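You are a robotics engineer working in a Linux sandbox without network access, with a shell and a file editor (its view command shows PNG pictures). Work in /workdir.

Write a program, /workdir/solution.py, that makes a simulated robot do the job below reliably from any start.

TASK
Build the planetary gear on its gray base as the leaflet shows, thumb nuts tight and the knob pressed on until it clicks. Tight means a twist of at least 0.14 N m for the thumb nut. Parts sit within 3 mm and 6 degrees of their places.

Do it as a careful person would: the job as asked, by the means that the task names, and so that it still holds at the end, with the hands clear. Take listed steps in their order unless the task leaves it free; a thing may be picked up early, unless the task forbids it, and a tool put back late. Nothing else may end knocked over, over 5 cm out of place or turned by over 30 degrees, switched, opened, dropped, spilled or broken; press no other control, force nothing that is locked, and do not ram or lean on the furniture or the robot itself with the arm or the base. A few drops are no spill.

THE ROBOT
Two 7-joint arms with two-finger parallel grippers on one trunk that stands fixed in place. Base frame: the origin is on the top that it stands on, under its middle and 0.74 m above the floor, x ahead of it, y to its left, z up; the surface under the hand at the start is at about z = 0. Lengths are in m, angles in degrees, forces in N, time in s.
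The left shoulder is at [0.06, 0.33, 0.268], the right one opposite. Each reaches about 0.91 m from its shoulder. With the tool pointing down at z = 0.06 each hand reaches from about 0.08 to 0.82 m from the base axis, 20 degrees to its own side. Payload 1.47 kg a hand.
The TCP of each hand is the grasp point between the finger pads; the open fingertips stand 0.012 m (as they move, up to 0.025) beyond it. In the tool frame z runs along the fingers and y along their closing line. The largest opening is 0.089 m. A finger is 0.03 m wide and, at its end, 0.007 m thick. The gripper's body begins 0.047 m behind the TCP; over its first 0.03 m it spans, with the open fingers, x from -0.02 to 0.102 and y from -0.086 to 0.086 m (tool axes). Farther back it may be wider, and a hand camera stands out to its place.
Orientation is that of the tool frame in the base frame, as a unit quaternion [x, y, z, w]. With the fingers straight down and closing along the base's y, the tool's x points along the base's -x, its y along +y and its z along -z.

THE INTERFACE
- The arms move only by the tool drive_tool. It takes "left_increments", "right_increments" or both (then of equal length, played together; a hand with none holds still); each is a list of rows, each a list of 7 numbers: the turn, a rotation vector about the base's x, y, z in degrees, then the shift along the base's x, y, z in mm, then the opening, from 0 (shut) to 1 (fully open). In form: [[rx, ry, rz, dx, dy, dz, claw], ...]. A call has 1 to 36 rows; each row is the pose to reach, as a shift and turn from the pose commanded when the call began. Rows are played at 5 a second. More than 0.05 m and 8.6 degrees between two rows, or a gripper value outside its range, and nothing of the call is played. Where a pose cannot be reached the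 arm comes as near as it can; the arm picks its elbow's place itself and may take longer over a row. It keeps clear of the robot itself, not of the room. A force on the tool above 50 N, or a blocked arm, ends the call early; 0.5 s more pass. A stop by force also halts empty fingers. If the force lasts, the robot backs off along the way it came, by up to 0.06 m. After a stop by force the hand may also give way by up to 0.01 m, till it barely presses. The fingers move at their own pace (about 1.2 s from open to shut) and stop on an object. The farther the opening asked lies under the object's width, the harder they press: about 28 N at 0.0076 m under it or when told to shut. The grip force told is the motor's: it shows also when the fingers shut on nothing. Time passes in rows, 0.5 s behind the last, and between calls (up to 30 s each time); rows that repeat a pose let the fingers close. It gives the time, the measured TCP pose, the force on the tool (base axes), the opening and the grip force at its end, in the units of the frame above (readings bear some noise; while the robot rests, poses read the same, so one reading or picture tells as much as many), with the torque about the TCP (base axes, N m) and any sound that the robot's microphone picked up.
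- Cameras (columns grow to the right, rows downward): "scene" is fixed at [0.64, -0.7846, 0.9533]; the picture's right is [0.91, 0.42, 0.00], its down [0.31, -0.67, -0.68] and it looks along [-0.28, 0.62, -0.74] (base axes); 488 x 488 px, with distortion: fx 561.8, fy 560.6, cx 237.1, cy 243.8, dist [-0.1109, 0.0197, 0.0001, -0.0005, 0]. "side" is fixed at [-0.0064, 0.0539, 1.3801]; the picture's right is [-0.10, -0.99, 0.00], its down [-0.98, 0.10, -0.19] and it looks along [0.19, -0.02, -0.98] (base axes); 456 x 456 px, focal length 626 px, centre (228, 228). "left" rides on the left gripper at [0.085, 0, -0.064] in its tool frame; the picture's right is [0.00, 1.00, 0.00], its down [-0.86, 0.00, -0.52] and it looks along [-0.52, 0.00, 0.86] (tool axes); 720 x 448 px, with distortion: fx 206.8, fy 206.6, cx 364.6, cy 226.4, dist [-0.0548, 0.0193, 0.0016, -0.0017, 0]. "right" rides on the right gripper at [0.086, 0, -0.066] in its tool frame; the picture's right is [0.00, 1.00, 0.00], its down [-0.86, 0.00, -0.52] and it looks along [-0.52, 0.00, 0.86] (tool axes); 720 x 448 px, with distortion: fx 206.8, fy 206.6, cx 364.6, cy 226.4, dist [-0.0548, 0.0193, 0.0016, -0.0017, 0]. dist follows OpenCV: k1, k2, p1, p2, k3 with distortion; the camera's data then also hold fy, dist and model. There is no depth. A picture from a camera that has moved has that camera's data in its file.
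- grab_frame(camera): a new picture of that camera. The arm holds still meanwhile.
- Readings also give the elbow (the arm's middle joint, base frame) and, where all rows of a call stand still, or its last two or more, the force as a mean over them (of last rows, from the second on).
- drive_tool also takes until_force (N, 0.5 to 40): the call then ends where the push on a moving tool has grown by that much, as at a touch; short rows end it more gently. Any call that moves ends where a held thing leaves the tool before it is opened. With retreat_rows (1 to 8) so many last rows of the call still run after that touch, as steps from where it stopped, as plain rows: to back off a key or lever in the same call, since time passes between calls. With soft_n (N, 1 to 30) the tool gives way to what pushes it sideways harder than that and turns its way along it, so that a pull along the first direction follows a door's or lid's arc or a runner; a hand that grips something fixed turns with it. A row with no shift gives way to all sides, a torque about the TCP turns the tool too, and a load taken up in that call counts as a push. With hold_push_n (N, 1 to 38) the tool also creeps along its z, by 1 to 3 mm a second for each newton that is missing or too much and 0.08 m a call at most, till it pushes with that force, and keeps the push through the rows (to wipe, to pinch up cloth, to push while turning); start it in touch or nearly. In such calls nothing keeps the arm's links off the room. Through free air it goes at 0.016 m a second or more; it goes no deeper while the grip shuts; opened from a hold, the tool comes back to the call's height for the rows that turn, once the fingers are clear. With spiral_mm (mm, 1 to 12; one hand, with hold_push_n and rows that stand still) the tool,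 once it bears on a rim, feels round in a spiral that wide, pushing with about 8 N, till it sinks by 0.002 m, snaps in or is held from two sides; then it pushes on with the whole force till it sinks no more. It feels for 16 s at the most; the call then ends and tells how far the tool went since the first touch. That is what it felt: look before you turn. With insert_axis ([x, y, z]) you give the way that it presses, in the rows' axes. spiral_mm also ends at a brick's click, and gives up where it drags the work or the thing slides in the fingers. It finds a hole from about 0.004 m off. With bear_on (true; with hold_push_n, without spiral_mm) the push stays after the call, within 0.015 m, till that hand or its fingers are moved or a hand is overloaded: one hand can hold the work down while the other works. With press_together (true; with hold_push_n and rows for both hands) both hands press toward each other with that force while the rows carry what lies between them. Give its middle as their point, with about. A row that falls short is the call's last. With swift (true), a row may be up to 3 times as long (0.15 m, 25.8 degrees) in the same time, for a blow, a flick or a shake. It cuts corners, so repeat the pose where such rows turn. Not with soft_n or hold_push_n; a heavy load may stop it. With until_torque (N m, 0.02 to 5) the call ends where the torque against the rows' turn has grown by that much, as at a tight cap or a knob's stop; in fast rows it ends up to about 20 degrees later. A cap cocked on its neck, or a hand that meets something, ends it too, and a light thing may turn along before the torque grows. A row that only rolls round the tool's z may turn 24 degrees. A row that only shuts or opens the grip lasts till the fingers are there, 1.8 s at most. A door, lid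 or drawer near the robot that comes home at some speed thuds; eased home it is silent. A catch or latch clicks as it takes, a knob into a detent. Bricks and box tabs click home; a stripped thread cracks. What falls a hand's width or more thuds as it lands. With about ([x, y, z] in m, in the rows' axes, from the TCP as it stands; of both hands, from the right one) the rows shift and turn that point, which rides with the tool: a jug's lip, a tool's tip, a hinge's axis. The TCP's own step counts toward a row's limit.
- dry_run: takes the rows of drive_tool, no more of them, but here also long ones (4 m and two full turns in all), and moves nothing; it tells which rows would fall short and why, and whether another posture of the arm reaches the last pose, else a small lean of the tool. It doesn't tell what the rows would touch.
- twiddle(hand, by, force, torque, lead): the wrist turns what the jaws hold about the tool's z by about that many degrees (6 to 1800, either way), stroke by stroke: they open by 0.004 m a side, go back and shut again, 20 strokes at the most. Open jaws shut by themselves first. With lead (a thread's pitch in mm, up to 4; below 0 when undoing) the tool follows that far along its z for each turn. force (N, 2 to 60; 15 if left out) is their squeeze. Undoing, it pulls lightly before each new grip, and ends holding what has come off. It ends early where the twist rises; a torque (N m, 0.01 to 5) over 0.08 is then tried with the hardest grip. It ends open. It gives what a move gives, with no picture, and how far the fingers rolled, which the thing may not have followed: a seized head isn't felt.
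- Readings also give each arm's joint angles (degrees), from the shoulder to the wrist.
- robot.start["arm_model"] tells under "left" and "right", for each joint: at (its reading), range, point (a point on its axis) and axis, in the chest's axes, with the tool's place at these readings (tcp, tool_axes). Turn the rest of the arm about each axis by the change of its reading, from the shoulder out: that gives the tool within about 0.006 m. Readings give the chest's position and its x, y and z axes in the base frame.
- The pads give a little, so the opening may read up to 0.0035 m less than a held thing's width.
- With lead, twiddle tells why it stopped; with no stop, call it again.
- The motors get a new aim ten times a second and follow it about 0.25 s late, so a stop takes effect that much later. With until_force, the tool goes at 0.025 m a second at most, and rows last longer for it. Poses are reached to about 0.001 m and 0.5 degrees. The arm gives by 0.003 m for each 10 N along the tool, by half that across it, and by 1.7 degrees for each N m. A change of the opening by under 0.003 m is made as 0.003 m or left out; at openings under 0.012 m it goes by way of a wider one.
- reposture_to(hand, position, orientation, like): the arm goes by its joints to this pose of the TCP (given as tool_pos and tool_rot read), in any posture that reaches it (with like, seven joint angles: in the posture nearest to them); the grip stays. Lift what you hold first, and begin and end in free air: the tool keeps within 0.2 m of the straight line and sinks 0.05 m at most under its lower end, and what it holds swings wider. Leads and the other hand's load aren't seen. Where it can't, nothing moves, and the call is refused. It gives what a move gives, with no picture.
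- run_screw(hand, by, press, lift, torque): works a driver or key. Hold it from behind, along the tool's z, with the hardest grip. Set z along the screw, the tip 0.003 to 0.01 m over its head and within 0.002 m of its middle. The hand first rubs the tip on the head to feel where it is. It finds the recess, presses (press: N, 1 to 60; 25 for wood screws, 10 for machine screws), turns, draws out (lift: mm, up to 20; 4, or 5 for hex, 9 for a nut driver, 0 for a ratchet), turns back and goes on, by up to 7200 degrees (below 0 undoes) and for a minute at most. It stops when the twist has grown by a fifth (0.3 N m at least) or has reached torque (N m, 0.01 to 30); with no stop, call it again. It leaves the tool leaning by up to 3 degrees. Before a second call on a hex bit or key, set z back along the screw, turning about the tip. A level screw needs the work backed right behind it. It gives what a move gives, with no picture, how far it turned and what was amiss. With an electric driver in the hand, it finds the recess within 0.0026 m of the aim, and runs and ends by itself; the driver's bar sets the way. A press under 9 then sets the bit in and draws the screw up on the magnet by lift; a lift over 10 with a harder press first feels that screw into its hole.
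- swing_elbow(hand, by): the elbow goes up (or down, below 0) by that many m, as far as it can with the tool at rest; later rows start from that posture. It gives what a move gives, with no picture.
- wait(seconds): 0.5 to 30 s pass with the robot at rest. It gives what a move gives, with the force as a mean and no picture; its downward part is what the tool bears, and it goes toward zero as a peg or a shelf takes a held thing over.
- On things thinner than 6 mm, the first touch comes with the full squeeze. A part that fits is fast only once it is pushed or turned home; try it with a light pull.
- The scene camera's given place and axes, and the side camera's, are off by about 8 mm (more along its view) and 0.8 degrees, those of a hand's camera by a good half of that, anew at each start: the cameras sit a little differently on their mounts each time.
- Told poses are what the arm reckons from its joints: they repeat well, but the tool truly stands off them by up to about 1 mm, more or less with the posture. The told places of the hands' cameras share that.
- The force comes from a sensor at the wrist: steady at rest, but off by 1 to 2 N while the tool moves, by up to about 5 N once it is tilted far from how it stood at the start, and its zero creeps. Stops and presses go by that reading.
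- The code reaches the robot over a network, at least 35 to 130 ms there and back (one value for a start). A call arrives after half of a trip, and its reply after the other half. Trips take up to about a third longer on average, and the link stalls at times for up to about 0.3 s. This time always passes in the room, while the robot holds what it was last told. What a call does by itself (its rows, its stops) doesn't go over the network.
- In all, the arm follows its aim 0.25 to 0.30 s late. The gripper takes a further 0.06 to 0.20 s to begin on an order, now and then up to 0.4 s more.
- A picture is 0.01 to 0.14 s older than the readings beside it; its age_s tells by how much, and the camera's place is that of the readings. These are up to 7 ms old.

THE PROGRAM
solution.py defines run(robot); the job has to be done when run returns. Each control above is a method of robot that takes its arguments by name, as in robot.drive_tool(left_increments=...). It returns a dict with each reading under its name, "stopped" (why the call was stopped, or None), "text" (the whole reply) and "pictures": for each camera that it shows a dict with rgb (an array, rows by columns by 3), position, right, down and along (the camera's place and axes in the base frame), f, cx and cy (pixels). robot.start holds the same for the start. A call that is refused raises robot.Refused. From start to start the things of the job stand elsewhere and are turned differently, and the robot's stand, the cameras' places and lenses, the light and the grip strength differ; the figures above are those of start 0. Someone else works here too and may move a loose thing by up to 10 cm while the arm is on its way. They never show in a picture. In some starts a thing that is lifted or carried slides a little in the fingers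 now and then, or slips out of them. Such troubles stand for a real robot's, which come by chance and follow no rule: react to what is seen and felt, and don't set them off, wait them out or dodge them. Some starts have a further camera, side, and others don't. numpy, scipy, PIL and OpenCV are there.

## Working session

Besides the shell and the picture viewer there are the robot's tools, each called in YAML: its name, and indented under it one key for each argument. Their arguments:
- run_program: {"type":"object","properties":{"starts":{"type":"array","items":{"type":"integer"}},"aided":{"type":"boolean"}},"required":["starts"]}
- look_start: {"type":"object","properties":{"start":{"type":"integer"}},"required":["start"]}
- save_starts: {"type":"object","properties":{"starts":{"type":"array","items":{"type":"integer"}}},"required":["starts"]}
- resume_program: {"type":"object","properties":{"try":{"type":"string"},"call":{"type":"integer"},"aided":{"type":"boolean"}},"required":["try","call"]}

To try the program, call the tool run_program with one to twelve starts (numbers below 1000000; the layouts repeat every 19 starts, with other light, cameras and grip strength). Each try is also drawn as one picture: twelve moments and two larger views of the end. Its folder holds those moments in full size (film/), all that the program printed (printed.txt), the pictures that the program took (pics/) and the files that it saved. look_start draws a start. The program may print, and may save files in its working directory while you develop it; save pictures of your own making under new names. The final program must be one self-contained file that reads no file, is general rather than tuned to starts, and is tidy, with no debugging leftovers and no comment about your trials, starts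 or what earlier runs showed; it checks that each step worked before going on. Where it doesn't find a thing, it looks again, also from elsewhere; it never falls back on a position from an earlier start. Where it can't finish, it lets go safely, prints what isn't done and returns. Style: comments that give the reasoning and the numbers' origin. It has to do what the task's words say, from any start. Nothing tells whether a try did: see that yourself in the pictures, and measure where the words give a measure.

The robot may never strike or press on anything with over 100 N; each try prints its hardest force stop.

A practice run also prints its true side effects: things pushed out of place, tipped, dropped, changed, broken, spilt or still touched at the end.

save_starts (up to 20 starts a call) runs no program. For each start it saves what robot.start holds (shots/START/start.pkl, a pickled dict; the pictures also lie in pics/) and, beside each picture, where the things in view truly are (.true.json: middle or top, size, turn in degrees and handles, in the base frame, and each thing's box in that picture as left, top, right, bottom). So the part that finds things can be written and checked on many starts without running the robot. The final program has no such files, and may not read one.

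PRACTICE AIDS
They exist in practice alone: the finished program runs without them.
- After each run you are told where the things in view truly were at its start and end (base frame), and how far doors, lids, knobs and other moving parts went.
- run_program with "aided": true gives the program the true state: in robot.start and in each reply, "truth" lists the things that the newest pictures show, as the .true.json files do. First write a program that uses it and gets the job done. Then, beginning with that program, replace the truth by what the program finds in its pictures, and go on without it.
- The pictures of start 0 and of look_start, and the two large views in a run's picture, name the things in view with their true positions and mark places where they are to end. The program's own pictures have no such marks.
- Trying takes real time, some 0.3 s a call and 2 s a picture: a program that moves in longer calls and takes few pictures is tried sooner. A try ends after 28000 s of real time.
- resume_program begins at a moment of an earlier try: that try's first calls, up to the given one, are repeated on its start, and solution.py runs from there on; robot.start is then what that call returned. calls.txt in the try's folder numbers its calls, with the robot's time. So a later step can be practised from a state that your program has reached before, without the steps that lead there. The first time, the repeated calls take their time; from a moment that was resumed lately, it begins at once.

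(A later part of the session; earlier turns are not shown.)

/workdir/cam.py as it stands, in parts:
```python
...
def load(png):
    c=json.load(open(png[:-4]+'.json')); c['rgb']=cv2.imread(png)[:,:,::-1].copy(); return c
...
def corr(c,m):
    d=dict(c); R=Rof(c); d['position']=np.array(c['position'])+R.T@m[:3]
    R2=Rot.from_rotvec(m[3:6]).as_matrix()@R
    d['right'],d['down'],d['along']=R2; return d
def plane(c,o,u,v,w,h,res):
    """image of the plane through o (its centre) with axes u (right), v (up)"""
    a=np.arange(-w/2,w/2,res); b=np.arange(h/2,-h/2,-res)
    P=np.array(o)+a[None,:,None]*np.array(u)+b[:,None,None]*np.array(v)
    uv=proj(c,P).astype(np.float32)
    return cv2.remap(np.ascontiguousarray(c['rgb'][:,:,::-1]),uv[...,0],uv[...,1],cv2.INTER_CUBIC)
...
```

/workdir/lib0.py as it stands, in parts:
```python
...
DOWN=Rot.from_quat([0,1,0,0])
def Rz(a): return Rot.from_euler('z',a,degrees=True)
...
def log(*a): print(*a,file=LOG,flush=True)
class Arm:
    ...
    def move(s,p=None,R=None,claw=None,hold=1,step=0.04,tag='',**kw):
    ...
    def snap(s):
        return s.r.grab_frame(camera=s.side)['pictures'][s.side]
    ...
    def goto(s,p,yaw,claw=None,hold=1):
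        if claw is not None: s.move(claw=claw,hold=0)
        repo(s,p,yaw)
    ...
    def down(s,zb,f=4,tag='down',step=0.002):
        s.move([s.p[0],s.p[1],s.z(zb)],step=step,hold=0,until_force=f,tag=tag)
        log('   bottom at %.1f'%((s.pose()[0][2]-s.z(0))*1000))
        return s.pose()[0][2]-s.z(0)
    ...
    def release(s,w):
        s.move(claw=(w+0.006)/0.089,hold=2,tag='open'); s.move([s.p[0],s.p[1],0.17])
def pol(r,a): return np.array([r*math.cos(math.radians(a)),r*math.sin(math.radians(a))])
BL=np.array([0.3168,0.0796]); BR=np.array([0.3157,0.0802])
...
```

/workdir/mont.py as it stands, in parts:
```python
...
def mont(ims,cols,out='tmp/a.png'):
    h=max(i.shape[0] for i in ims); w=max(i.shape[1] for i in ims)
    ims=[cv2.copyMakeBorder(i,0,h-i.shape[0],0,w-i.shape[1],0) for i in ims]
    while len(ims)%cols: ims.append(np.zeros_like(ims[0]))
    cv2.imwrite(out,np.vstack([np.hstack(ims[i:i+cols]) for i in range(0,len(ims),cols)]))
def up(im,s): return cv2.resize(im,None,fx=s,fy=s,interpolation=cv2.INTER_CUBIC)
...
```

View /workdir/tmp/a.png

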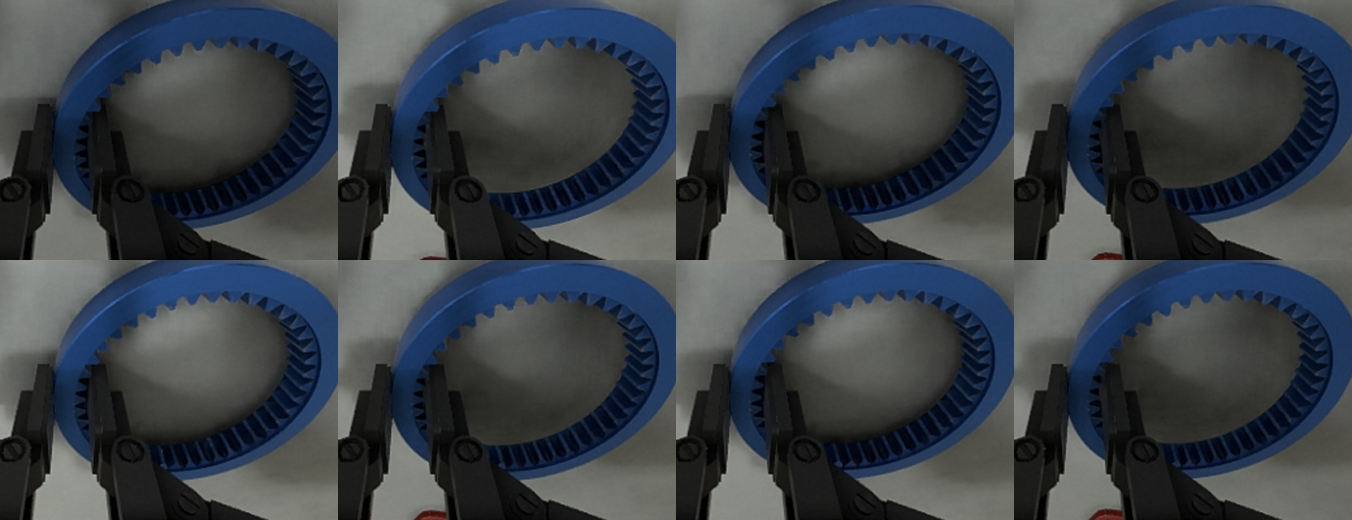

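```bash
cd /workdir; ls; cat lib0.py; cat cam.py; cat show.sh; cat mont.py
```

```text
cam.py
fitbase0.py
kin0.py
lib0.py
log.txt
mont.py
pics
runs
shots
show.sh
solution.py
start0
tmp
topview.py
import numpy as np, math
from scipy.spatial.transform import Rotation as Rot
DOWN=Rot.from_quat([0,1,0,0])
def Rz(a): return Rot.from_euler('z',a,degrees=True)
def Ry(a): return Rot.from_euler('y',a,degrees=True)
def Rx(a): return Rot.from_euler('x',a,degrees=True)
LOG=open('log.txt','w')
def log(*a): print(*a,file=LOG,flush=True)
class Arm:
    def __init__(s,robot,side):
        s.r=robot; s.side=side; s.last=robot.start; s.claw=1.0
        s.p,s.R=s.pose()
    def pose(s):
        return np.array(s.last[s.side+'_tool_pos']),Rot.from_quat(s.last[s.side+'_tool_rot'])
    def sync(s): s.p,s.R=s.pose()
    def move(s,p=None,R=None,claw=None,hold=1,step=0.04,tag='',**kw):
        p0,R0=s.p,s.R
        if R is None: R=R0
        if p is None: p=p0
        if claw is not None: s.claw=claw
        d=np.array(p)-p0; rv=(R*R0.inv()).as_rotvec(degrees=True)
        n=max(1,math.ceil(np.linalg.norm(d)/step),math.ceil(np.linalg.norm(rv)/8))
        rows=[[*(rv*k/n),*(d*1000*k/n),s.claw] for k in list(range(1,n+1))+[n]*hold]
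        s.last=s.r.drive_tool(**{s.side+'_increments':[[float(x) for x in r] for r in rows]},**kw)
        s.p,s.R=np.array(p,float),R
        s.rep(tag)
        if s.last['stopped'] or kw: s.sync()
        return s.last
    def snap(s):
        return s.r.grab_frame(camera=s.side)['pictures'][s.side]
    def rep(s,tag=''):
        r=s.last; d=s.side; p,R=s.pose()
        ex=[ (k,v) for k,v in r.items() if not (k.startswith(('left','right','chest','hardest','stops so','stopped')) or k in('t','text','pictures','truth','stopped'))]
        log(d[0],tag or '.',r['t'],np.round(p*1000,1),'e',np.round((p-s.p)*1000,1),'F',r[d+'_ft_force'],r[d+'_ft_torque'],'g',r[d+'_finger_gap'],(r['stopped'] or '').split('):')[-1][:32],ex or '')
    def yaw(s):
        x=-s.R.apply([1,0,0]); a=math.degrees(math.atan2(x[1],x[0]))
        return (a+40)%360-40 if s.side=='left' else (a-40)%360-320
    def goto(s,p,yaw,claw=None,hold=1):
        if claw is not None: s.move(claw=claw,hold=0)
        repo(s,p,yaw)
    def pick(s,xy,ztip,w,yaw,op=0.016):
        s.goto([xy[0],xy[1],0.17],yaw,claw=min(1,(w+op)/0.089),hold=3)
        s.move([xy[0],xy[1],ztip+0.025+0.01]); s.move([xy[0],xy[1],ztip+0.025]); s.move(claw=0,hold=2,tag='grip')
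        s.off=np.array(xy)-s.pose()[0][:2]; s.ztip=ztip
        s.move([xy[0],xy[1],0.17])
    def z(s,zb): return zb+s.ztip+0.025
    def down(s,zb,f=4,tag='down',step=0.002):
        s.move([s.p[0],s.p[1],s.z(zb)],step=step,hold=0,until_force=f,tag=tag)
        log('   bottom at %.1f'%((s.pose()[0][2]-s.z(0))*1000))
        return s.pose()[0][2]-s.z(0)
    def spiral(s,mm=3,n=8,rows=5):
        s.last=s.r.drive_tool(**{s.side+'_increments':[[0,0,0,0,0,0,s.claw]]*rows},hold_push_n=n,spiral_mm=mm); s.sync(); s.rep('spiral')
        log('   bottom at %.1f'%((s.pose()[0][2]-s.z(0))*1000))
    def put(s,xy,yaw,zin,zend,w,rel=True):
        s.goto([xy[0],xy[1],0.17],yaw); s.move([xy[0],xy[1],s.z(zin+0.012)]); s.move([xy[0],xy[1],s.z(zin+0.003)],tag='over')
        z=s.down(zend-0.003)
        if z>zend+0.003:
            s.spiral(); z=s.down(zend-0.003)
        if rel: s.release(w)
    def release(s,w):
        s.move(claw=(w+0.006)/0.089,hold=2,tag='open'); s.move([s.p[0],s.p[1],0.17])
def pol(r,a): return np.array([r*math.cos(math.radians(a)),r*math.sin(math.radians(a))])
BL=np.array([0.3168,0.0796]); BR=np.array([0.3157,0.0802])
def planar(side,p,yaw):
    sg=1 if side=='left' else -1
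    dx,dy=p[0]-0.06,p[1]-0.33*sg
    b=math.degrees(math.atan2(dy,dx)); r=math.hypot(dx,dy)-0.076; h=p[2]+0.247-0.268
    a,c=math.hypot(0.293,0.0525),math.hypot(0.3425,0.0775); d=math.hypot(r,h)
    up=math.atan2(r,h)-math.acos((a*a+d*d-c*c)/(2*a*d))
    fo=math.atan2(r,h)+math.acos((c*c+d*d-a*a)/(2*c*d))
    j2=math.degrees(up-math.atan2(0.0525,0.293)); j4=math.degrees(fo+math.atan2(0.0775,0.3425))-j2
    j7=(yaw-b)*sg-180
    return [-b*sg,j2,0,j4,0,180-j2-j4,j7]
def repo(A,p,yaw):
    q=planar(A.side,p,yaw); q[6]=(q[6]+180)%360-180
    R=Rz(yaw)*DOWN
    t=A.last['t']
    A.last=A.r.reposture_to(hand=A.side,position=[float(x) for x in p],orientation=[float(x) for x in R.as_quat()],like=q)
    A.p,A.R=np.array(p,float),R
    A.rep()
import numpy as np, cv2, json, pickle
def load(png):
    c=json.load(open(png[:-4]+'.json')); c['rgb']=cv2.imread(png)[:,:,::-1].copy(); return c
def Kof(c): return np.array([[c['f'],0,c['cx']],[0,c.get('fy',c['f']),c['cy']],[0,0,1.]])
def Rof(c):
    R=np.array([c['right'],c['down'],c['along']],float)
    u,_,vt=np.linalg.svd(R); return u@vt
def proj(c,P):
    P=np.asarray(P,float); sh=P.shape[:-1]
    q=(P.reshape(-1,3)-np.array(c['position']))@Rof(c).T
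    x=q[:,0]/q[:,2]; y=q[:,1]/q[:,2]
    k1,k2,p1,p2,k3=c.get('dist',[0]*5)
    r2=x*x+y*y; s=1+k1*r2+k2*r2*r2+k3*r2**3
    xd=x*s+2*p1*x*y+p2*(r2+2*x*x); yd=y*s+p1*(r2+2*y*y)+2*p2*x*y
    return np.stack([c['f']*xd+c['cx'],c.get('fy',c['f'])*yd+c['cy']],-1).reshape(sh+(2,))
def ray(c,uv):
    uv=np.asarray(uv,float).reshape(-1,1,2)
    n=cv2.undistortPointsIter(uv,Kof(c),np.array(c.get('dist',[0]*5),float),None,None,(3,50,1e-9)).reshape(-1,2)
    d=np.c_[n,np.ones(len(n))]@Rof(c); return d/np.linalg.norm(d,axis=1,keepdims=True)
def hit(c,uv,z=0):
    d=ray(c,uv); p=np.array(c['position']); return p+d*((z-p[2])/d[:,2])[:,None]
def tri(cs,uvs):
    A=np.zeros((3,3)); b=np.zeros(3)
    for c,uv in zip(cs,uvs):
        d=ray(c,uv)[0]; M=np.eye(3)-np.outer(d,d); A+=M; b+=M@np.array(c['position'])
    return np.linalg.solve(A,b)
from scipy.spatial.transform import Rotation as Rot
def corr(c,m):
    d=dict(c); R=Rof(c); d['position']=np.array(c['position'])+R.T@m[:3]
    R2=Rot.from_rotvec(m[3:6]).as_matrix()@R
    d['right'],d['down'],d['along']=R2; return d
def plane(c,o,u,v,w,h,res):
    """image of the plane through o (its centre) with axes u (right), v (up)"""
    a=np.arange(-w/2,w/2,res); b=np.arange(h/2,-h/2,-res)
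    P=np.array(o)+a[None,:,None]*np.array(u)+b[:,None,None]*np.array(v)
    uv=proj(c,P).astype(np.float32)
    return cv2.remap(np.ascontiguousarray(c['rgb'][:,:,::-1]),uv[...,0],uv[...,1],cv2.INTER_CUBIC)
def grid(im,res,step=0.01):
    h,w=im.shape[:2]; s=step/res
    for i in range(-20,21):
        for j in range(-20,21):
            cv2.circle(im,(int(round(w/2+i*s)),int(round(h/2+j*s))),1,(0,255,0) if i and j else (0,255,255),-1)
    return im
D=$(ls -d runs/* | tail -1); grep -v -E '^. (\.|open) [^sa]*$' $D/log.txt | cut -c1-260; python3 -c "
from mont import *
import glob
f=[i for i in sorted(glob.glob('$D/pics/*.png')) if '000_' not in i and ('left' in i or 'right' in i)]
print([i.split('/')[-1] for i in f])
mont([up(cv2.imread(i)[0:340,190:540],1.3) for i in f],min(3,len(f)))
"; tail -1 $D/calls.txt
import cv2, numpy as np, sys
def mont(ims,cols,out='tmp/a.png'):
    h=max(i.shape[0] for i in ims); w=max(i.shape[1] for i in ims)
    ims=[cv2.copyMakeBorder(i,0,h-i.shape[0],0,w-i.shape[1],0) for i in ims]
    while len(ims)%cols: ims.append(np.zeros_like(ims[0]))
    cv2.imwrite(out,np.vstack([np.hstack(ims[i:i+cols]) for i in range(0,len(ims),cols)]))
def up(im,s): return cv2.resize(im,None,fx=s,fy=s,interpolation=cv2.INTER_CUBIC)
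if __name__=='__main__':
    mont([cv2.imread(f) for f in sys.argv[2:]],int(sys.argv[1]))
```

```bash
cd /workdir; diff lib0.py solution.py; cat fitbase0.py; cat kin0.py; ls runs
```

```text
80a81,91
> def run(robot):
>     L=Arm(robot,'left'); R=Arm(robot,'right'); L.claw=0
>     L.release(0.008)
>     C=np.array([0.2475,0.2675])
>     g=C+pol(0.057,-55)
>     L.goto([*g,0.15],35,claw=0.4)
>     for zt in (0.002,0.005,0.007,0.009):
>         L.move([*g,zt+0.025],claw=0.4,hold=2); L.move(claw=0,hold=2,tag='grip %.3f'%zt); L.snap()
>         L.move([*g,zt+0.025+0.015],step=0.005,tag='lifted'); L.last=robot.wait(seconds=5); L.rep('wait'); L.snap()
>         L.ztip=zt; L.down(-0.002,f=3)
>         L.move(claw=0.4,hold=2)
from cam import *
import glob,sys
from scipy.optimize import least_squares
from scipy.spatial.transform import Rotation as Rot
from scipy.ndimage import map_coordinates, gaussian_filter1d
def corr(c,m):
    d=dict(c); R=Rof(c); d['position']=np.array(c['position'])+R.T@m[:3]
    R2=Rot.from_rotvec(m[3:6]).as_matrix()@R
    d['right'],d['down'],d['along']=R2; return d
def rot2(a): return np.array([[np.cos(a),-np.sin(a)],[np.sin(a),np.cos(a)]])
def model(g):
    W,Rp,rc,rh=g
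    P=[];N=[];K=[]
    for k in range(4):
        n=rot2(k*np.pi/2)@[1,0]; t=np.array([-n[1],n[0]])
        for s in np.linspace(-0.055,0.055,23): P.append(n*W+t*s);N.append(n);K.append(0)
    for a in np.arange(32)*np.pi/16:
        n=rot2(a)@[1,0]; P.append(n*rc);N.append(n);K.append(1)
    for k in range(3):
        for a in np.arange(16)*np.pi/8:
            n=rot2(a)@[1,0]; P.append(rot2(k*2*np.pi/3)@[Rp,0]+n*rh);N.append(n);K.append(2)
    return np.array(P),np.array(N),np.array(K)
def world(P,b,z=0.018): return np.c_[P@rot2(b[2]).T+b[:2],np.full(len(P),z)]
def edges(c,P,N,half):
    t=np.arange(-half-0.001,half+0.001,0.0001)
    uv=proj(c,P[:,None]+N[:,None]*t[None,:,None])
    g=np.log(c['rgb'].astype(float).mean(2)+10)
    v=map_coordinates(g,[uv[...,1],uv[...,0]],order=1,cval=np.nan)
    v=np.exp(v)
    d=gaussian_filter1d(v,3,axis=1,order=1)/np.nanmean(v,1,keepdims=True); d=d[:,10:-10]
    ok=np.isfinite(d).all(1); d[~ok]=0
    i=d.argmax(1); ok&=(i>0)&(i<d.shape[1]-1)&(d.max(1)>0.006)&(uv[:,:,1].max(1)<255)
    return uv[np.arange(len(P)),i+10],ok
for side in ('left','right'):
    cs=[load(f) for f in sorted(glob.glob(f'{sys.argv[1]}/pics/*{side}.png'))[1:]]
    x=np.array([0,0,0,0,0,0,0.318,0.081,0,0.070,0.0315,0.011,0.0043])
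    for half in (0.012,0.008,0.004,0.002,0.001,0.0008):
        P,N,K=model(x[9:]); obs=[]
        for c in cs:
            uv,ok=edges(corr(c,x),world(P,x[6:9]),np.c_[N@rot2(x[8]).T,np.zeros(len(N))],half)
            if half>0.003: ok&=K==0
            obs.append((uv[ok],ok))
        def res(x):
            P,N,K=model(x[9:]); Pw=world(P,x[6:9])[:,:2]; Nw=N@rot2(x[8]).T
            return [((hit(corr(c,x),uv,0.018)[:,:2]-Pw[ok])*Nw[ok]).sum(1)*1000 for c,(uv,ok) in zip(cs,obs)]
        x0=x.copy()
        x=least_squares(lambda x:np.r_[np.concatenate(res(x)),(x-x0)*10],x,loss='cauchy',f_scale=max(0.2,half*100),x_scale=0.001).x
    r=res(x)
    print(side,np.round(x*1000,2),[round(float(np.median(abs(a))),2) for a in r])
    for c,a,(uv,ok) in zip(cs,r,obs):
        Nw=N@rot2(x[8]).T
        o=[]
        for k in (0,1,2):
            m=(K[ok]==k)&(abs(a)<0.7); o.append(np.round(np.linalg.lstsq(Nw[ok][m],a[m],rcond=None)[0],2))
        print(o)
    np.save(f'tmp/cal_{side}.npy',x)
import numpy as np, pickle
from scipy.spatial.transform import Rotation as Rot
class Kin:
    def __init__(s,m,chest):
        s.at=np.array(m['at']); s.pt=np.array(m['point'])+chest; ax=np.array(m['axis']); s.ax=ax/np.linalg.norm(ax,axis=1,keepdims=True)
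        s.tcp=np.array(m['tcp'])+chest; s.R=np.array(m['tool_axes']).T; s.range=np.array(m['range'])
    def fk(s,q):
        R=np.eye(3); t=np.zeros(3); P=[];A=[];T=[]
        for p,a,d in zip(s.pt,s.ax,np.radians(np.array(q)-s.at)):
            P.append(R@p+t); A.append(R@a)
            Q=Rot.from_rotvec(a*d).as_matrix(); t=t+R@(p-Q@p); R=R@Q; T.append((R,t))
        return R@s.tcp+t,R@s.R,np.array(P),np.array(A),T
002_start0
003_start0
004_start0
005_start0
006_start0
007_start0
008_start0
009_start0
010_start0
011_start0
012_start0
013_start0
```

View /workdir/start0/pics/000_scene.png

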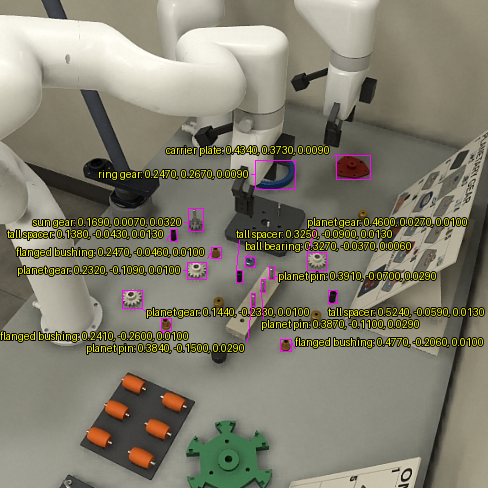

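```bash
cd /workdir; ls runs/008_start0 runs/008_start0/pics; tail -30 runs/008_start0/log.txt | cut -c1-200; cat runs/013_start0/log.txt | cut -c1-200 | tail -20
```

```text
runs/008_start0:
calls.txt
film
film.png
log.txt
pics
printed.txt
solution.py

runs/008_start0/pics:
000_left.json
000_left.png
000_right.json
000_right.png
000_scene.json
000_scene.png
000_side.json
000_side.png
021_right.json
021_right.png
070_right.json
070_right.png
114_right.json
114_right.png
143_right.json
143_right.png
163_left.json
163_left.png
179_left.json
179_left.png
l . 256.7 [ 197.5 -167.   184.7] e [ 0.5 -0.5 -0.3] F [0.3, 0.3, -0.1] [-0.05, 0.05, 0.0] g 0.0361  
l . 261.4 [ 143.8 -233.9  169.6] e [-0.2 -0.9 -0.4] F [0.7, -0.1, -0.1] [0.01, 0.1, -0.01] g 0.0361  
l . 263.0 [ 143.5 -233.6   48.3] e [-0.5 -0.6 -0.2] F [0.6, -0.2, 0.1] [0.02, 0.08, 0.0] g 0.0361  
l . 264.1 [ 144.1 -232.9   37.8] e [ 0.1  0.1 -0.7] F [0.6, -0.1, 0.0] [0.0, 0.08, -0.01] g 0.0361  
l grip 266.1 [ 144.1 -233.    39. ] e [0.1 0.  0.5] F [0.6, -0.1, 0.1] [0.0, 0.08, -0.01] g 0.0198  
l . 267.8 [ 144.  -233.8  170.4] e [ 0.  -0.8  0.4] F [0.4, 0.0, -0.4] [0.0, 0.06, 0.0] g 0.0198  
l . 271.7 [299.7  49.5 169.6] e [-0.2 -0.9 -0.4] F [0.5, -0.4, 0.1] [0.03, 0.06, -0.02] g 0.0198  
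l . 273.0 [300.5  49.9 103.1] e [ 0.6 -0.5 -0.4] F [0.4, 0.2, -0.1] [-0.04, 0.05, 0.01] g 0.0198  
l over 274.0 [300.3  50.3  94.5] e [ 0.4 -0.1  0. ] F [0.5, 0.1, -0.2] [-0.02, 0.07, 0.0] g 0.0198  
l down 278.4 [299.7  49.8  61.3] e [-0.2 -0.6  3.8] F [0.3, -0.1, 0.5] [0.01, 0.08, 0.0] g 0.0198 stopped in row 19 (left hand): the force on the tool changed [('stopped in row 19 (left hand)', "the f
   bottom at 22.8
l open 280.1 [299.7  49.8  61.2] e [ 0.   0.  -0.1] F [0.4, 0.0, 0.1] [-0.02, 0.06, 0.0] g 0.0258  
l . 281.5 [300.   50.3 169.8] e [ 0.3  0.5 -0.2] F [0.6, 0.1, -0.4] [-0.02, 0.08, -0.01] g 0.0258  
l . 286.2 [385.7  80.3 120. ] e [0.  0.1 0. ] F [0.4, -0.1, -0.2] [0.0, 0.06, 0.0] g 0.0258  
l . 287.6 [385.4  80.6 170.1] e [-0.3  0.4  0.1] F [0.7, 0.0, -0.3] [0.0, 0.11, 0.0] g 0.0258  
l . 290.6 [277.6  43.7 170.1] e [0.3 0.1 0.1] F [0.7, -0.1, -0.1] [0.01, 0.11, 0.01] g 0.0228  
l . 294.3 [169.5   7.5 169.8] e [ 0.5  0.5 -0.2] F [0.5, 0.1, -0.4] [-0.01, 0.07, 0.0] g 0.0228  
l . 295.7 [168.7   7.5  84.9] e [-0.3  0.5 -0.1] F [0.1, 0.0, 0.1] [-0.01, 0.0, 0.0] g 0.0228  
l . 296.8 [168.6   7.3  74.8] e [-0.4  0.3 -0.2] F [0.4, -0.1, 0.0] [0.0, 0.06, -0.01] g 0.0228  
l grip 298.6 [168.5   7.3  74.7] e [-0.5  0.3 -0.3] F [0.5, -0.3, -0.1] [-0.01, 0.07, -0.01] g 0.008  
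l . 300.1 [168.8   7.2 170.1] e [-0.2  0.2  0.1] F [0.1, 0.2, -1.0] [-0.03, 0.02, -0.01] g 0.008  
l . 301.9 [317.4  80.2 170.2] e [0.6 0.6 0.2] F [0.3, 0.0, -1.0] [-0.01, 0.04, 0.01] g 0.008  
l . 303.2 [317.2  80.  111.7] e [ 0.4  0.4 -0.3] F [0.4, 0.3, -1.0] [-0.05, 0.06, -0.01] g 0.008  
l over 304.2 [316.7  80.1 103.3] e [-0.1  0.5  0.3] F [0.3, 0.3, -1.0] [-0.05, 0.05, 0.0] g 0.008  
l down 305.9 [317.3  79.3  96.7] e [ 0.5 -0.3 12.7] F [0.3, -0.1, -0.4] [-0.01, 0.06, -0.01] g 0.008 stopped in row 5 (left hand): the force on the tool changed  [('stopped in row 5 (left hand)', "the
   bottom at 21.7
l spiral 313.1 [315.8  77.4  86.1] e [0. 0. 0.] F [0.2, 0.9, 0.3] [-0.01, 0.1, 0.0] g 0.008 stopped in row 5 (left hand): it sank and bears again, or is [('the left tool went since the first touch', [
   bottom at 11.1
l down 314.5 [315.9  77.3  86.1] e [ 0.1 -0.1  2.1] F [0.3, 0.5, 0.0] [-0.02, 0.07, 0.01] g 0.008 stopped in row 2 (left hand): the force on the tool changed  [('stopped in row 2 (left hand)', "the fo
   bottom at 11.1
l grip 0.005 341.3 [280.3 220.6  29.8] e [ 0.1 -0.2 -0.2] F [0.7, 0.6, 0.1] [0.06, 0.16, -0.04] g 0.0175  
l lifted 342.9 [280.  221.4  44.8] e [-0.2  0.6 -0.2] F [0.3, 0.0, -2.7] [-0.11, -0.03, 0.0] g 0.0175  
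l wait 348.5 [280.1 221.4  44.8] e [-0.1  0.6 -0.2] F [0.3, 0.0, -2.4] [-0.12, -0.04, 0.0] g 0.0175  
l down 351.4 [280.4 220.9  30.1] e [0.2 0.1 2.1] F [0.5, 0.1, -2.5] [-0.13, -0.01, 0.01] g 0.0175  the force on the tool changed b 
   bottom at 0.1
l . 353.0 [280.4 220.9  30. ] e [ 0.   0.  -0.1] F [0.7, 0.2, -0.2] [-0.03, 0.1, 0.0] g 0.0353  
l . 354.3 [280.2 220.9  31.8] e [ 0.   0.1 -0.2] F [0.6, -0.1, -0.4] [0.01, 0.08, -0.01] g 0.0353  
l grip 0.007 356.2 [280.1 221.   31.8] e [-0.1  0.2 -0.2] F [0.8, -0.1, -0.1] [-0.08, 0.24, -0.02] g 0.0175  
l lifted 357.8 [279.6 220.3  46.8] e [-0.6 -0.5 -0.2] F [0.3, -0.1, -2.8] [-0.09, -0.04, 0.0] g 0.0175  
l wait 363.4 [279.6 220.3  46.7] e [-0.6 -0.5 -0.3] F [0.7, 0.0, -2.9] [-0.11, 0.01, 0.0] g 0.0175  
l down 366.2 [279.6 221.   32.3] e [-0.6  0.2  2.3] F [0.6, -0.2, -2.8] [-0.09, 0.01, 0.0] g 0.0175  the force on the tool changed b 
   bottom at 0.3
l . 367.8 [279.6 221.   32.3] e [0. 0. 0.] F [0.5, 0.0, -0.2] [0.0, 0.07, 0.0] g 0.0353  
l . 369.1 [281.1 220.7  33.2] e [ 0.9 -0.1 -0.8] F [0.5, -0.2, -0.3] [0.03, 0.08, -0.01] g 0.0353  
l grip 0.009 370.9 [281.1 220.8  33.1] e [ 0.9 -0.  -0.9] F [0.0, 0.2, 0.1] [-0.02, 0.21, -0.03] g 0.0175  
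l lifted 372.5 [280.7 220.8  48.6] e [ 0.5 -0.  -0.4] F [0.5, 0.0, -3.0] [-0.13, 0.0, 0.0] g 0.0175  
l wait 378.1 [280.7 220.8  48.5] e [ 0.5 -0.  -0.5] F [0.5, -0.1, -2.7] [-0.11, 0.0, 0.0] g 0.0175  
l down 380.9 [280.6 220.5  33.2] e [ 0.4 -0.3  1.2] F [0.4, 0.0, -2.5] [-0.12, -0.03, 0.0] g 0.0175  the force on the tool changed b 
   bottom at -0.8
l . 382.6 [280.7 220.5  33.2] e [0.1 0.  0. ] F [0.4, -0.1, -0.2] [0.01, 0.06, 0.01] g 0.0353  
```

```bash
cd /workdir; cp lib0.py solution.py; cat >> solution.py <<'E'
def run(robot):
    L=Arm(robot,'left'); R=Arm(robot,'right'); L.claw=0
    L.release(0.008)
    L.goto([BL[0]+0.085,BL[1],0.15],0,claw=0.4); L.move([BL[0]+0.085,BL[1],0.07]); L.snap()
    L.move([BL[0]+0.085,BL[1],0.15])
    C=np.array([0.2475,0.2675])
    L.goto([C[0]+0.085,C[1],0.15],0); L.move([C[0]+0.085,C[1],0.07]); L.snap()
    L.move([C[0]+0.085,C[1],0.15])
E
```

```text
(no output)
```

resume_program:
  try: "008_start0"
  call: 146
  aided: true

```text
start 0: the program ran to its end; ended at 330 s after 11 calls; force stops 0; side effects: none; picture: runs/014_start0/film.png
truly, at the start (base frame, m): ball bearing middle [0.327, -0.037, 0.006], turned -159.0 degrees; planet pin middle [0.391, -0.07, 0.029], turned -95.0 degrees; flanged bushing middle [0.247, -0.046, 0.01], turned -73.0 degrees; planet gear middle [0.144, -0.233, 0.01], turned -151.0 degrees; tall spacer middle [0.325, -0.09, 0.013], turned -128.0 degrees; planet pin middle [0.387, -0.11, 0.029], turned -95.0 degrees; flanged bushing middle [0.241, -0.26, 0.01], turned -6.0 degrees; planet gear middle [0.46, 0.027, 0.01], turned -9.0 degrees; tall spacer middle [0.524, -0.059, 0.013], turned 57.0 degrees; planet pin middle [0.384, -0.15, 0.029], turned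 -95.0 degrees; flanged bushing middle [0.477, -0.206, 0.01], turned 61.0 degrees; planet gear middle [0.232, -0.109, 0.01], turned -101.0 degrees; tall spacer middle [0.138, -0.043, 0.013], turned 138.0 degrees; sun gear middle [0.169, 0.007, 0.032], turned 80.0 degrees; ring gear middle [0.247, 0.267, 0.009], turned -85.0 degrees; carrier plate middle [0.434, 0.373, 0.009], turned -30.0 degrees
truly, at the end (base frame, m): planet pin middle [0.348, 0.08, 0.029], turned -87.0 degrees; planet gear middle [0.298, 0.051, 0.032], turned 82.0 degrees; tall spacer middle [0.325, -0.09, 0.013], turned -128.0 degrees; planet pin middle [0.298, 0.109, 0.029], turned -92.0 degrees; planet gear middle [0.349, 0.08, 0.032], turned -107.0 degrees; tall spacer middle [0.524, -0.059, 0.013], turned 57.0 degrees; planet pin middle [0.298, 0.051, 0.029], turned -88.0 degrees; planet gear middle [0.298, 0.11, 0.032], turned 104.0 degrees; tall spacer middle [0.138, -0.043, 0.013], turned 138.0 degrees; sun gear middle [0.315, 0.08, 0.044], turned 79.0 degrees; ring gear middle [0.247, 0.267, 0.009], turned -85.0 degrees; carrier plate middle [0.434, 0.373, 0.009], turned -30.0 degrees; thumb nut middle [0.513, 0.203, 0.011], turned 172.0 degrees; thumb nut middle [0.51, -0.122, 0.011], turned 18.0 degrees; thumb nut middle [0.317, -0.173, 0.011], turned 45.0 degrees; hand knob middle [0.371, -0.283, 0.011], turned 173.0 degrees
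```

```bash
cd /workdir; python3 -c "
from cam import *; from mont import *
import glob
f=sorted(glob.glob('runs/014_start0/pics/*left.png'))[1:]
print(f)
x=np.load('tmp/cal_left.npy')
c=corr(load(f[0]),x); d=corr(load(f[1]),x)
a=plane(c,[0.3168,0.0796,0.034],[1,0,0],[0,1,0],0.15,0.15,0.0002)
b=plane(d,[0.2475,0.2675,0.016],[1,0,0],[0,1,0],0.15,0.15,0.0002)
mont([a,b,cv2.imread(f[0]),cv2.imread(f[1])],2)
"
```

```text
['runs/014_start0/pics/190_left.png']Traceback (most recent call last):
  File "<string>", line 7, in <module>
    c=corr(load(f[0]),x); d=corr(load(f[1]),x)
                                      ~^^^
IndexError: list index out of range
```

View /workdir/tmp/a.png

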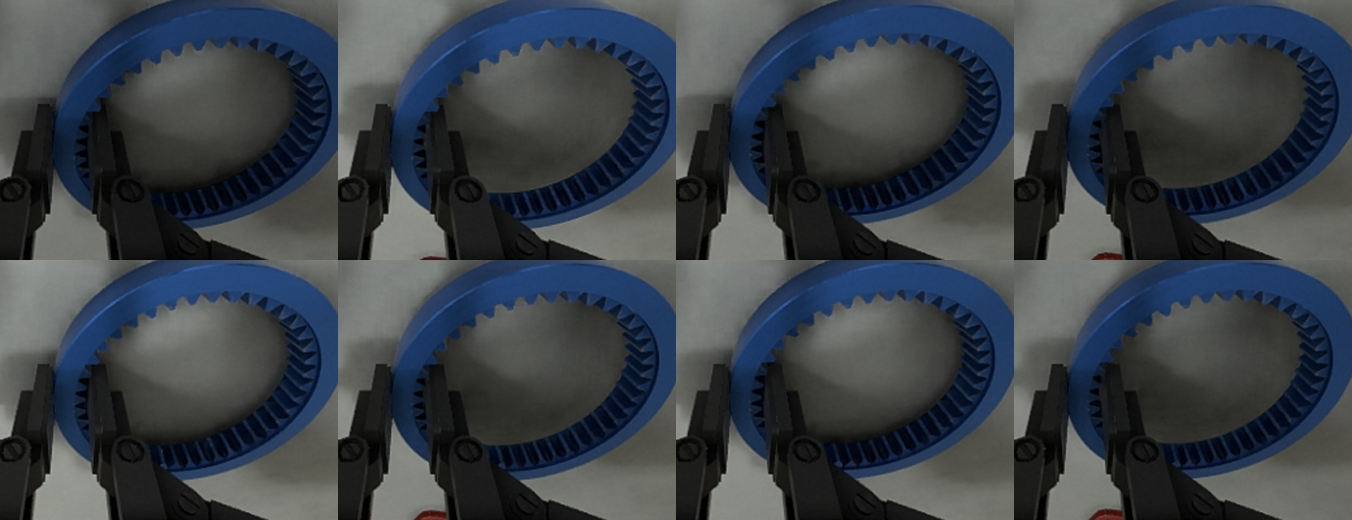

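```bash
cd /workdir; ls runs/014_start0/pics; python3 -c "
from cam import *; from mont import *
import glob
f=sorted(glob.glob('runs/014_start0/pics/*left.png'))[-2:]
print(f)
x=np.load('tmp/cal_left.npy')
c=corr(load(f[0]),x); d=corr(load(f[1]),x)
a=plane(c,[0.3168,0.0796,0.034],[1,0,0],[0,1,0],0.15,0.15,0.0002)
b=plane(d,[0.2475,0.2675,0.016],[1,0,0],[0,1,0],0.15,0.15,0.0002)
mont([a,b,cv2.imread(f[0]),cv2.imread(f[1])],2)
"
```

```text
186_left.json
186_left.png
190_left.json
190_left.png
['runs/014_start0/pics/186_left.png', 'runs/014_start0/pics/190_left.png']
```

View /workdir/tmp/a.png

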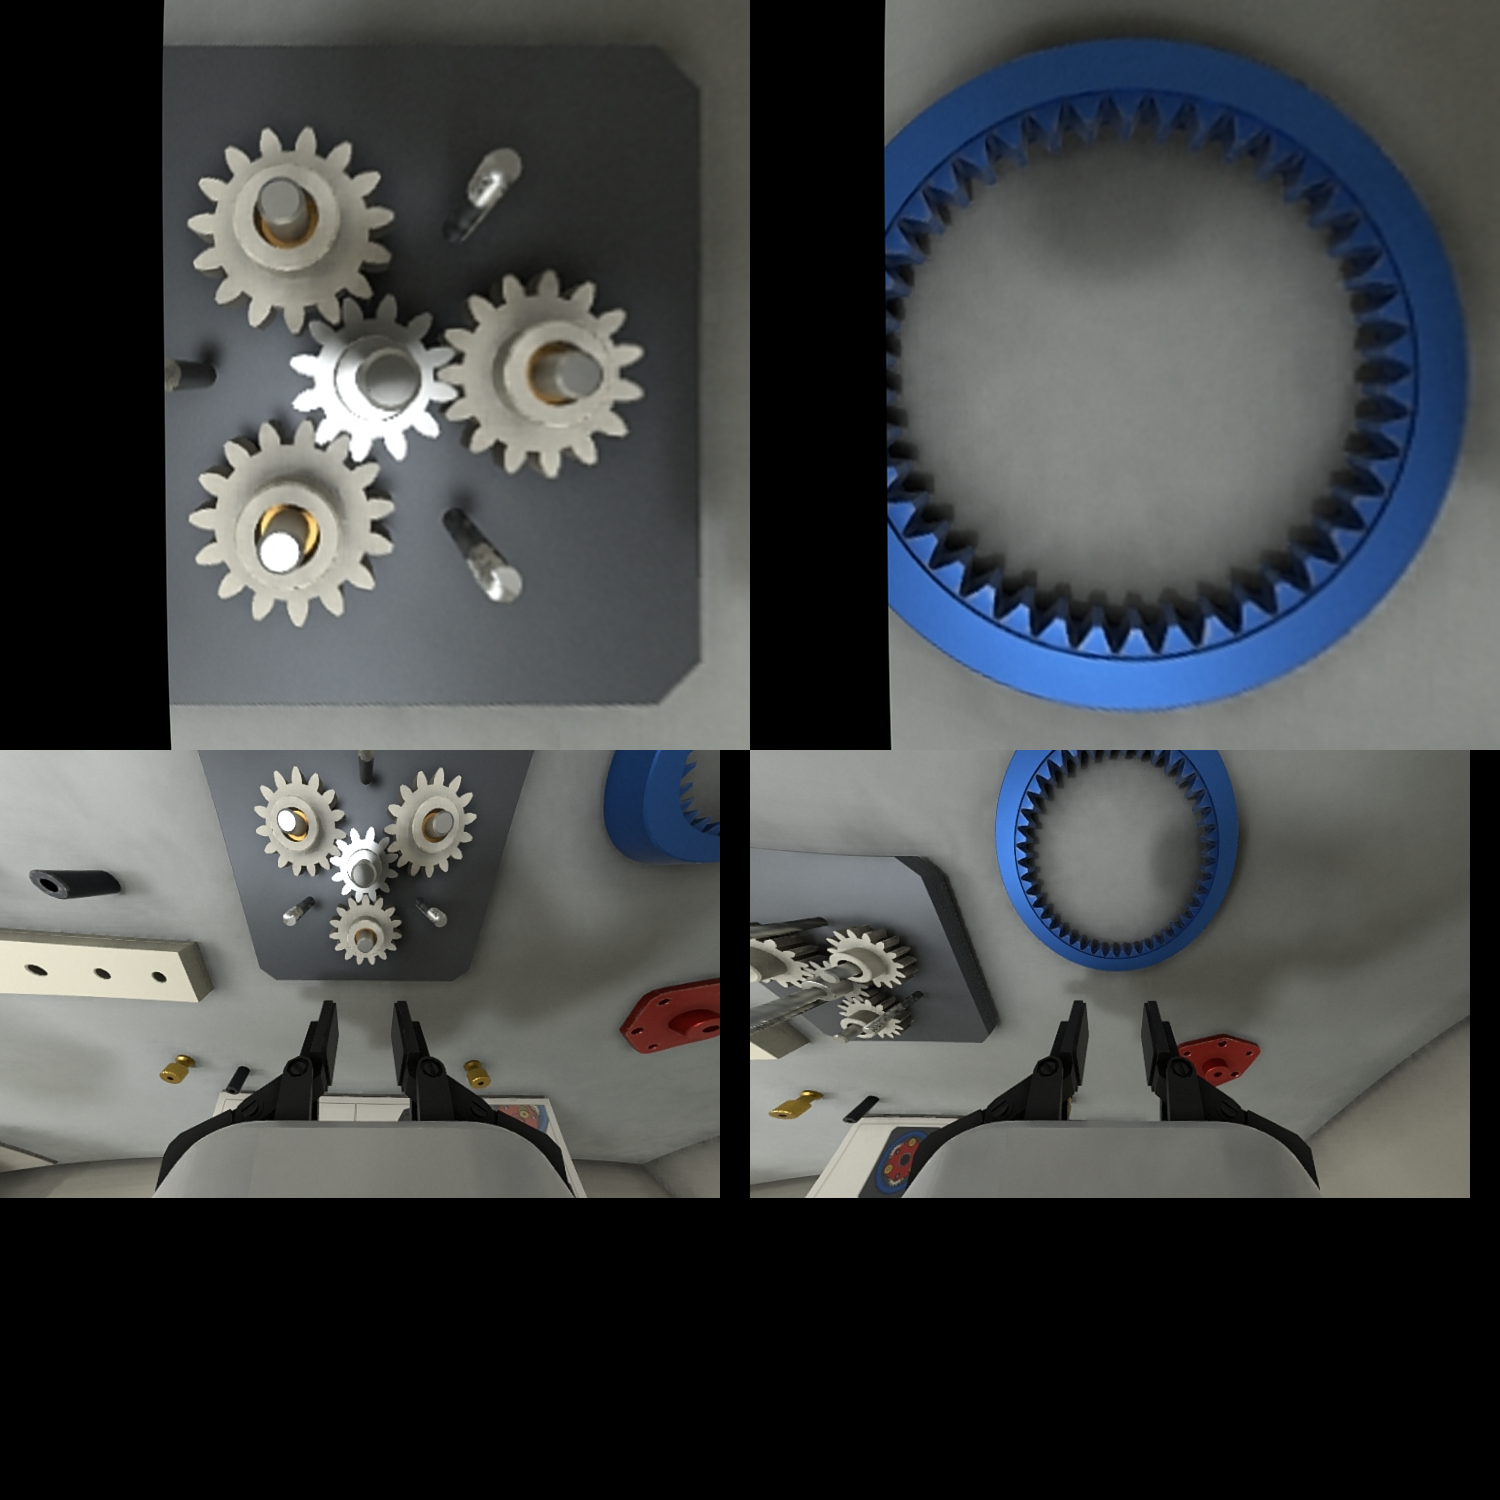

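```bash
cd /workdir; cp lib0.py solution.py; cat >> solution.py <<'E'
def tr(s,*names):
    for t in s.last.get('truth',[]):
        if any(n in t['name'] for n in names): log('     T',t['name'],[round(v*1000,1) for v in t.get('centre',t.get('middle',[]))],{k:v for k,v in t.items() if k not in('name','centre','middle','box','size')})
def run(robot):
    L=Arm(robot,'left'); R=Arm(robot,'right'); L.claw=0
    L.release(0.008)
    C=np.array([0.2485,0.2675])
    g=C+pol(0.057,-55)
    zt=0.007
    L.goto([*g,0.15],35,claw=0.4)
    L.move([*g,zt+0.025],claw=0.4,hold=2); L.move(claw=0,hold=2,tag='grip'); L.ztip=zt
    L.move([*g,zt+0.045],step=0.005,tag='lifted')
    L.move([*g,0.14],step=0.015,tag='lifted'); L.snap()
    rot=-31.3
    h=BL+pol(0.0572,-55+rot)
    L.move([*h,0.14],Rz(35+rot)*DOWN,step=0.015,tag='over'); L.snap()
    L.move([*h,L.z(0.040)],step=0.015,tag='over'); L.snap()
    z=L.down(0.0275,f=3); L.snap()
    L.move(claw=0.0235/0.089,hold=3,tag='open'); L.snap()
    L.move([*h,0.15],step=0.015)
    L.goto([BL[0]+0.075,BL[1],0.15],0,claw=0.4); L.move([BL[0]+0.075,BL[1],0.09]); L.snap()
    L.move([BL[0]+0.075,BL[1],0.15])
E
cat > show.sh <<'E'
D=$(ls -d runs/* | tail -1); grep -v -E '^. (\.|open) [^sa]*$' $D/log.txt | cut -c1-230; python3 -c "
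from mont import *
import glob
f=[i for i in sorted(glob.glob('$D/pics/*.png')) if '/000_' not in i and ('left' in i or 'right' in i)]
print([i.split('/')[-1] for i in f])
mont([up(cv2.imread(i)[0:330,190:560],1.3) for i in f],min(3,len(f)))
"; tail -1 $D/calls.txt
E
```

```text
(no output)
```

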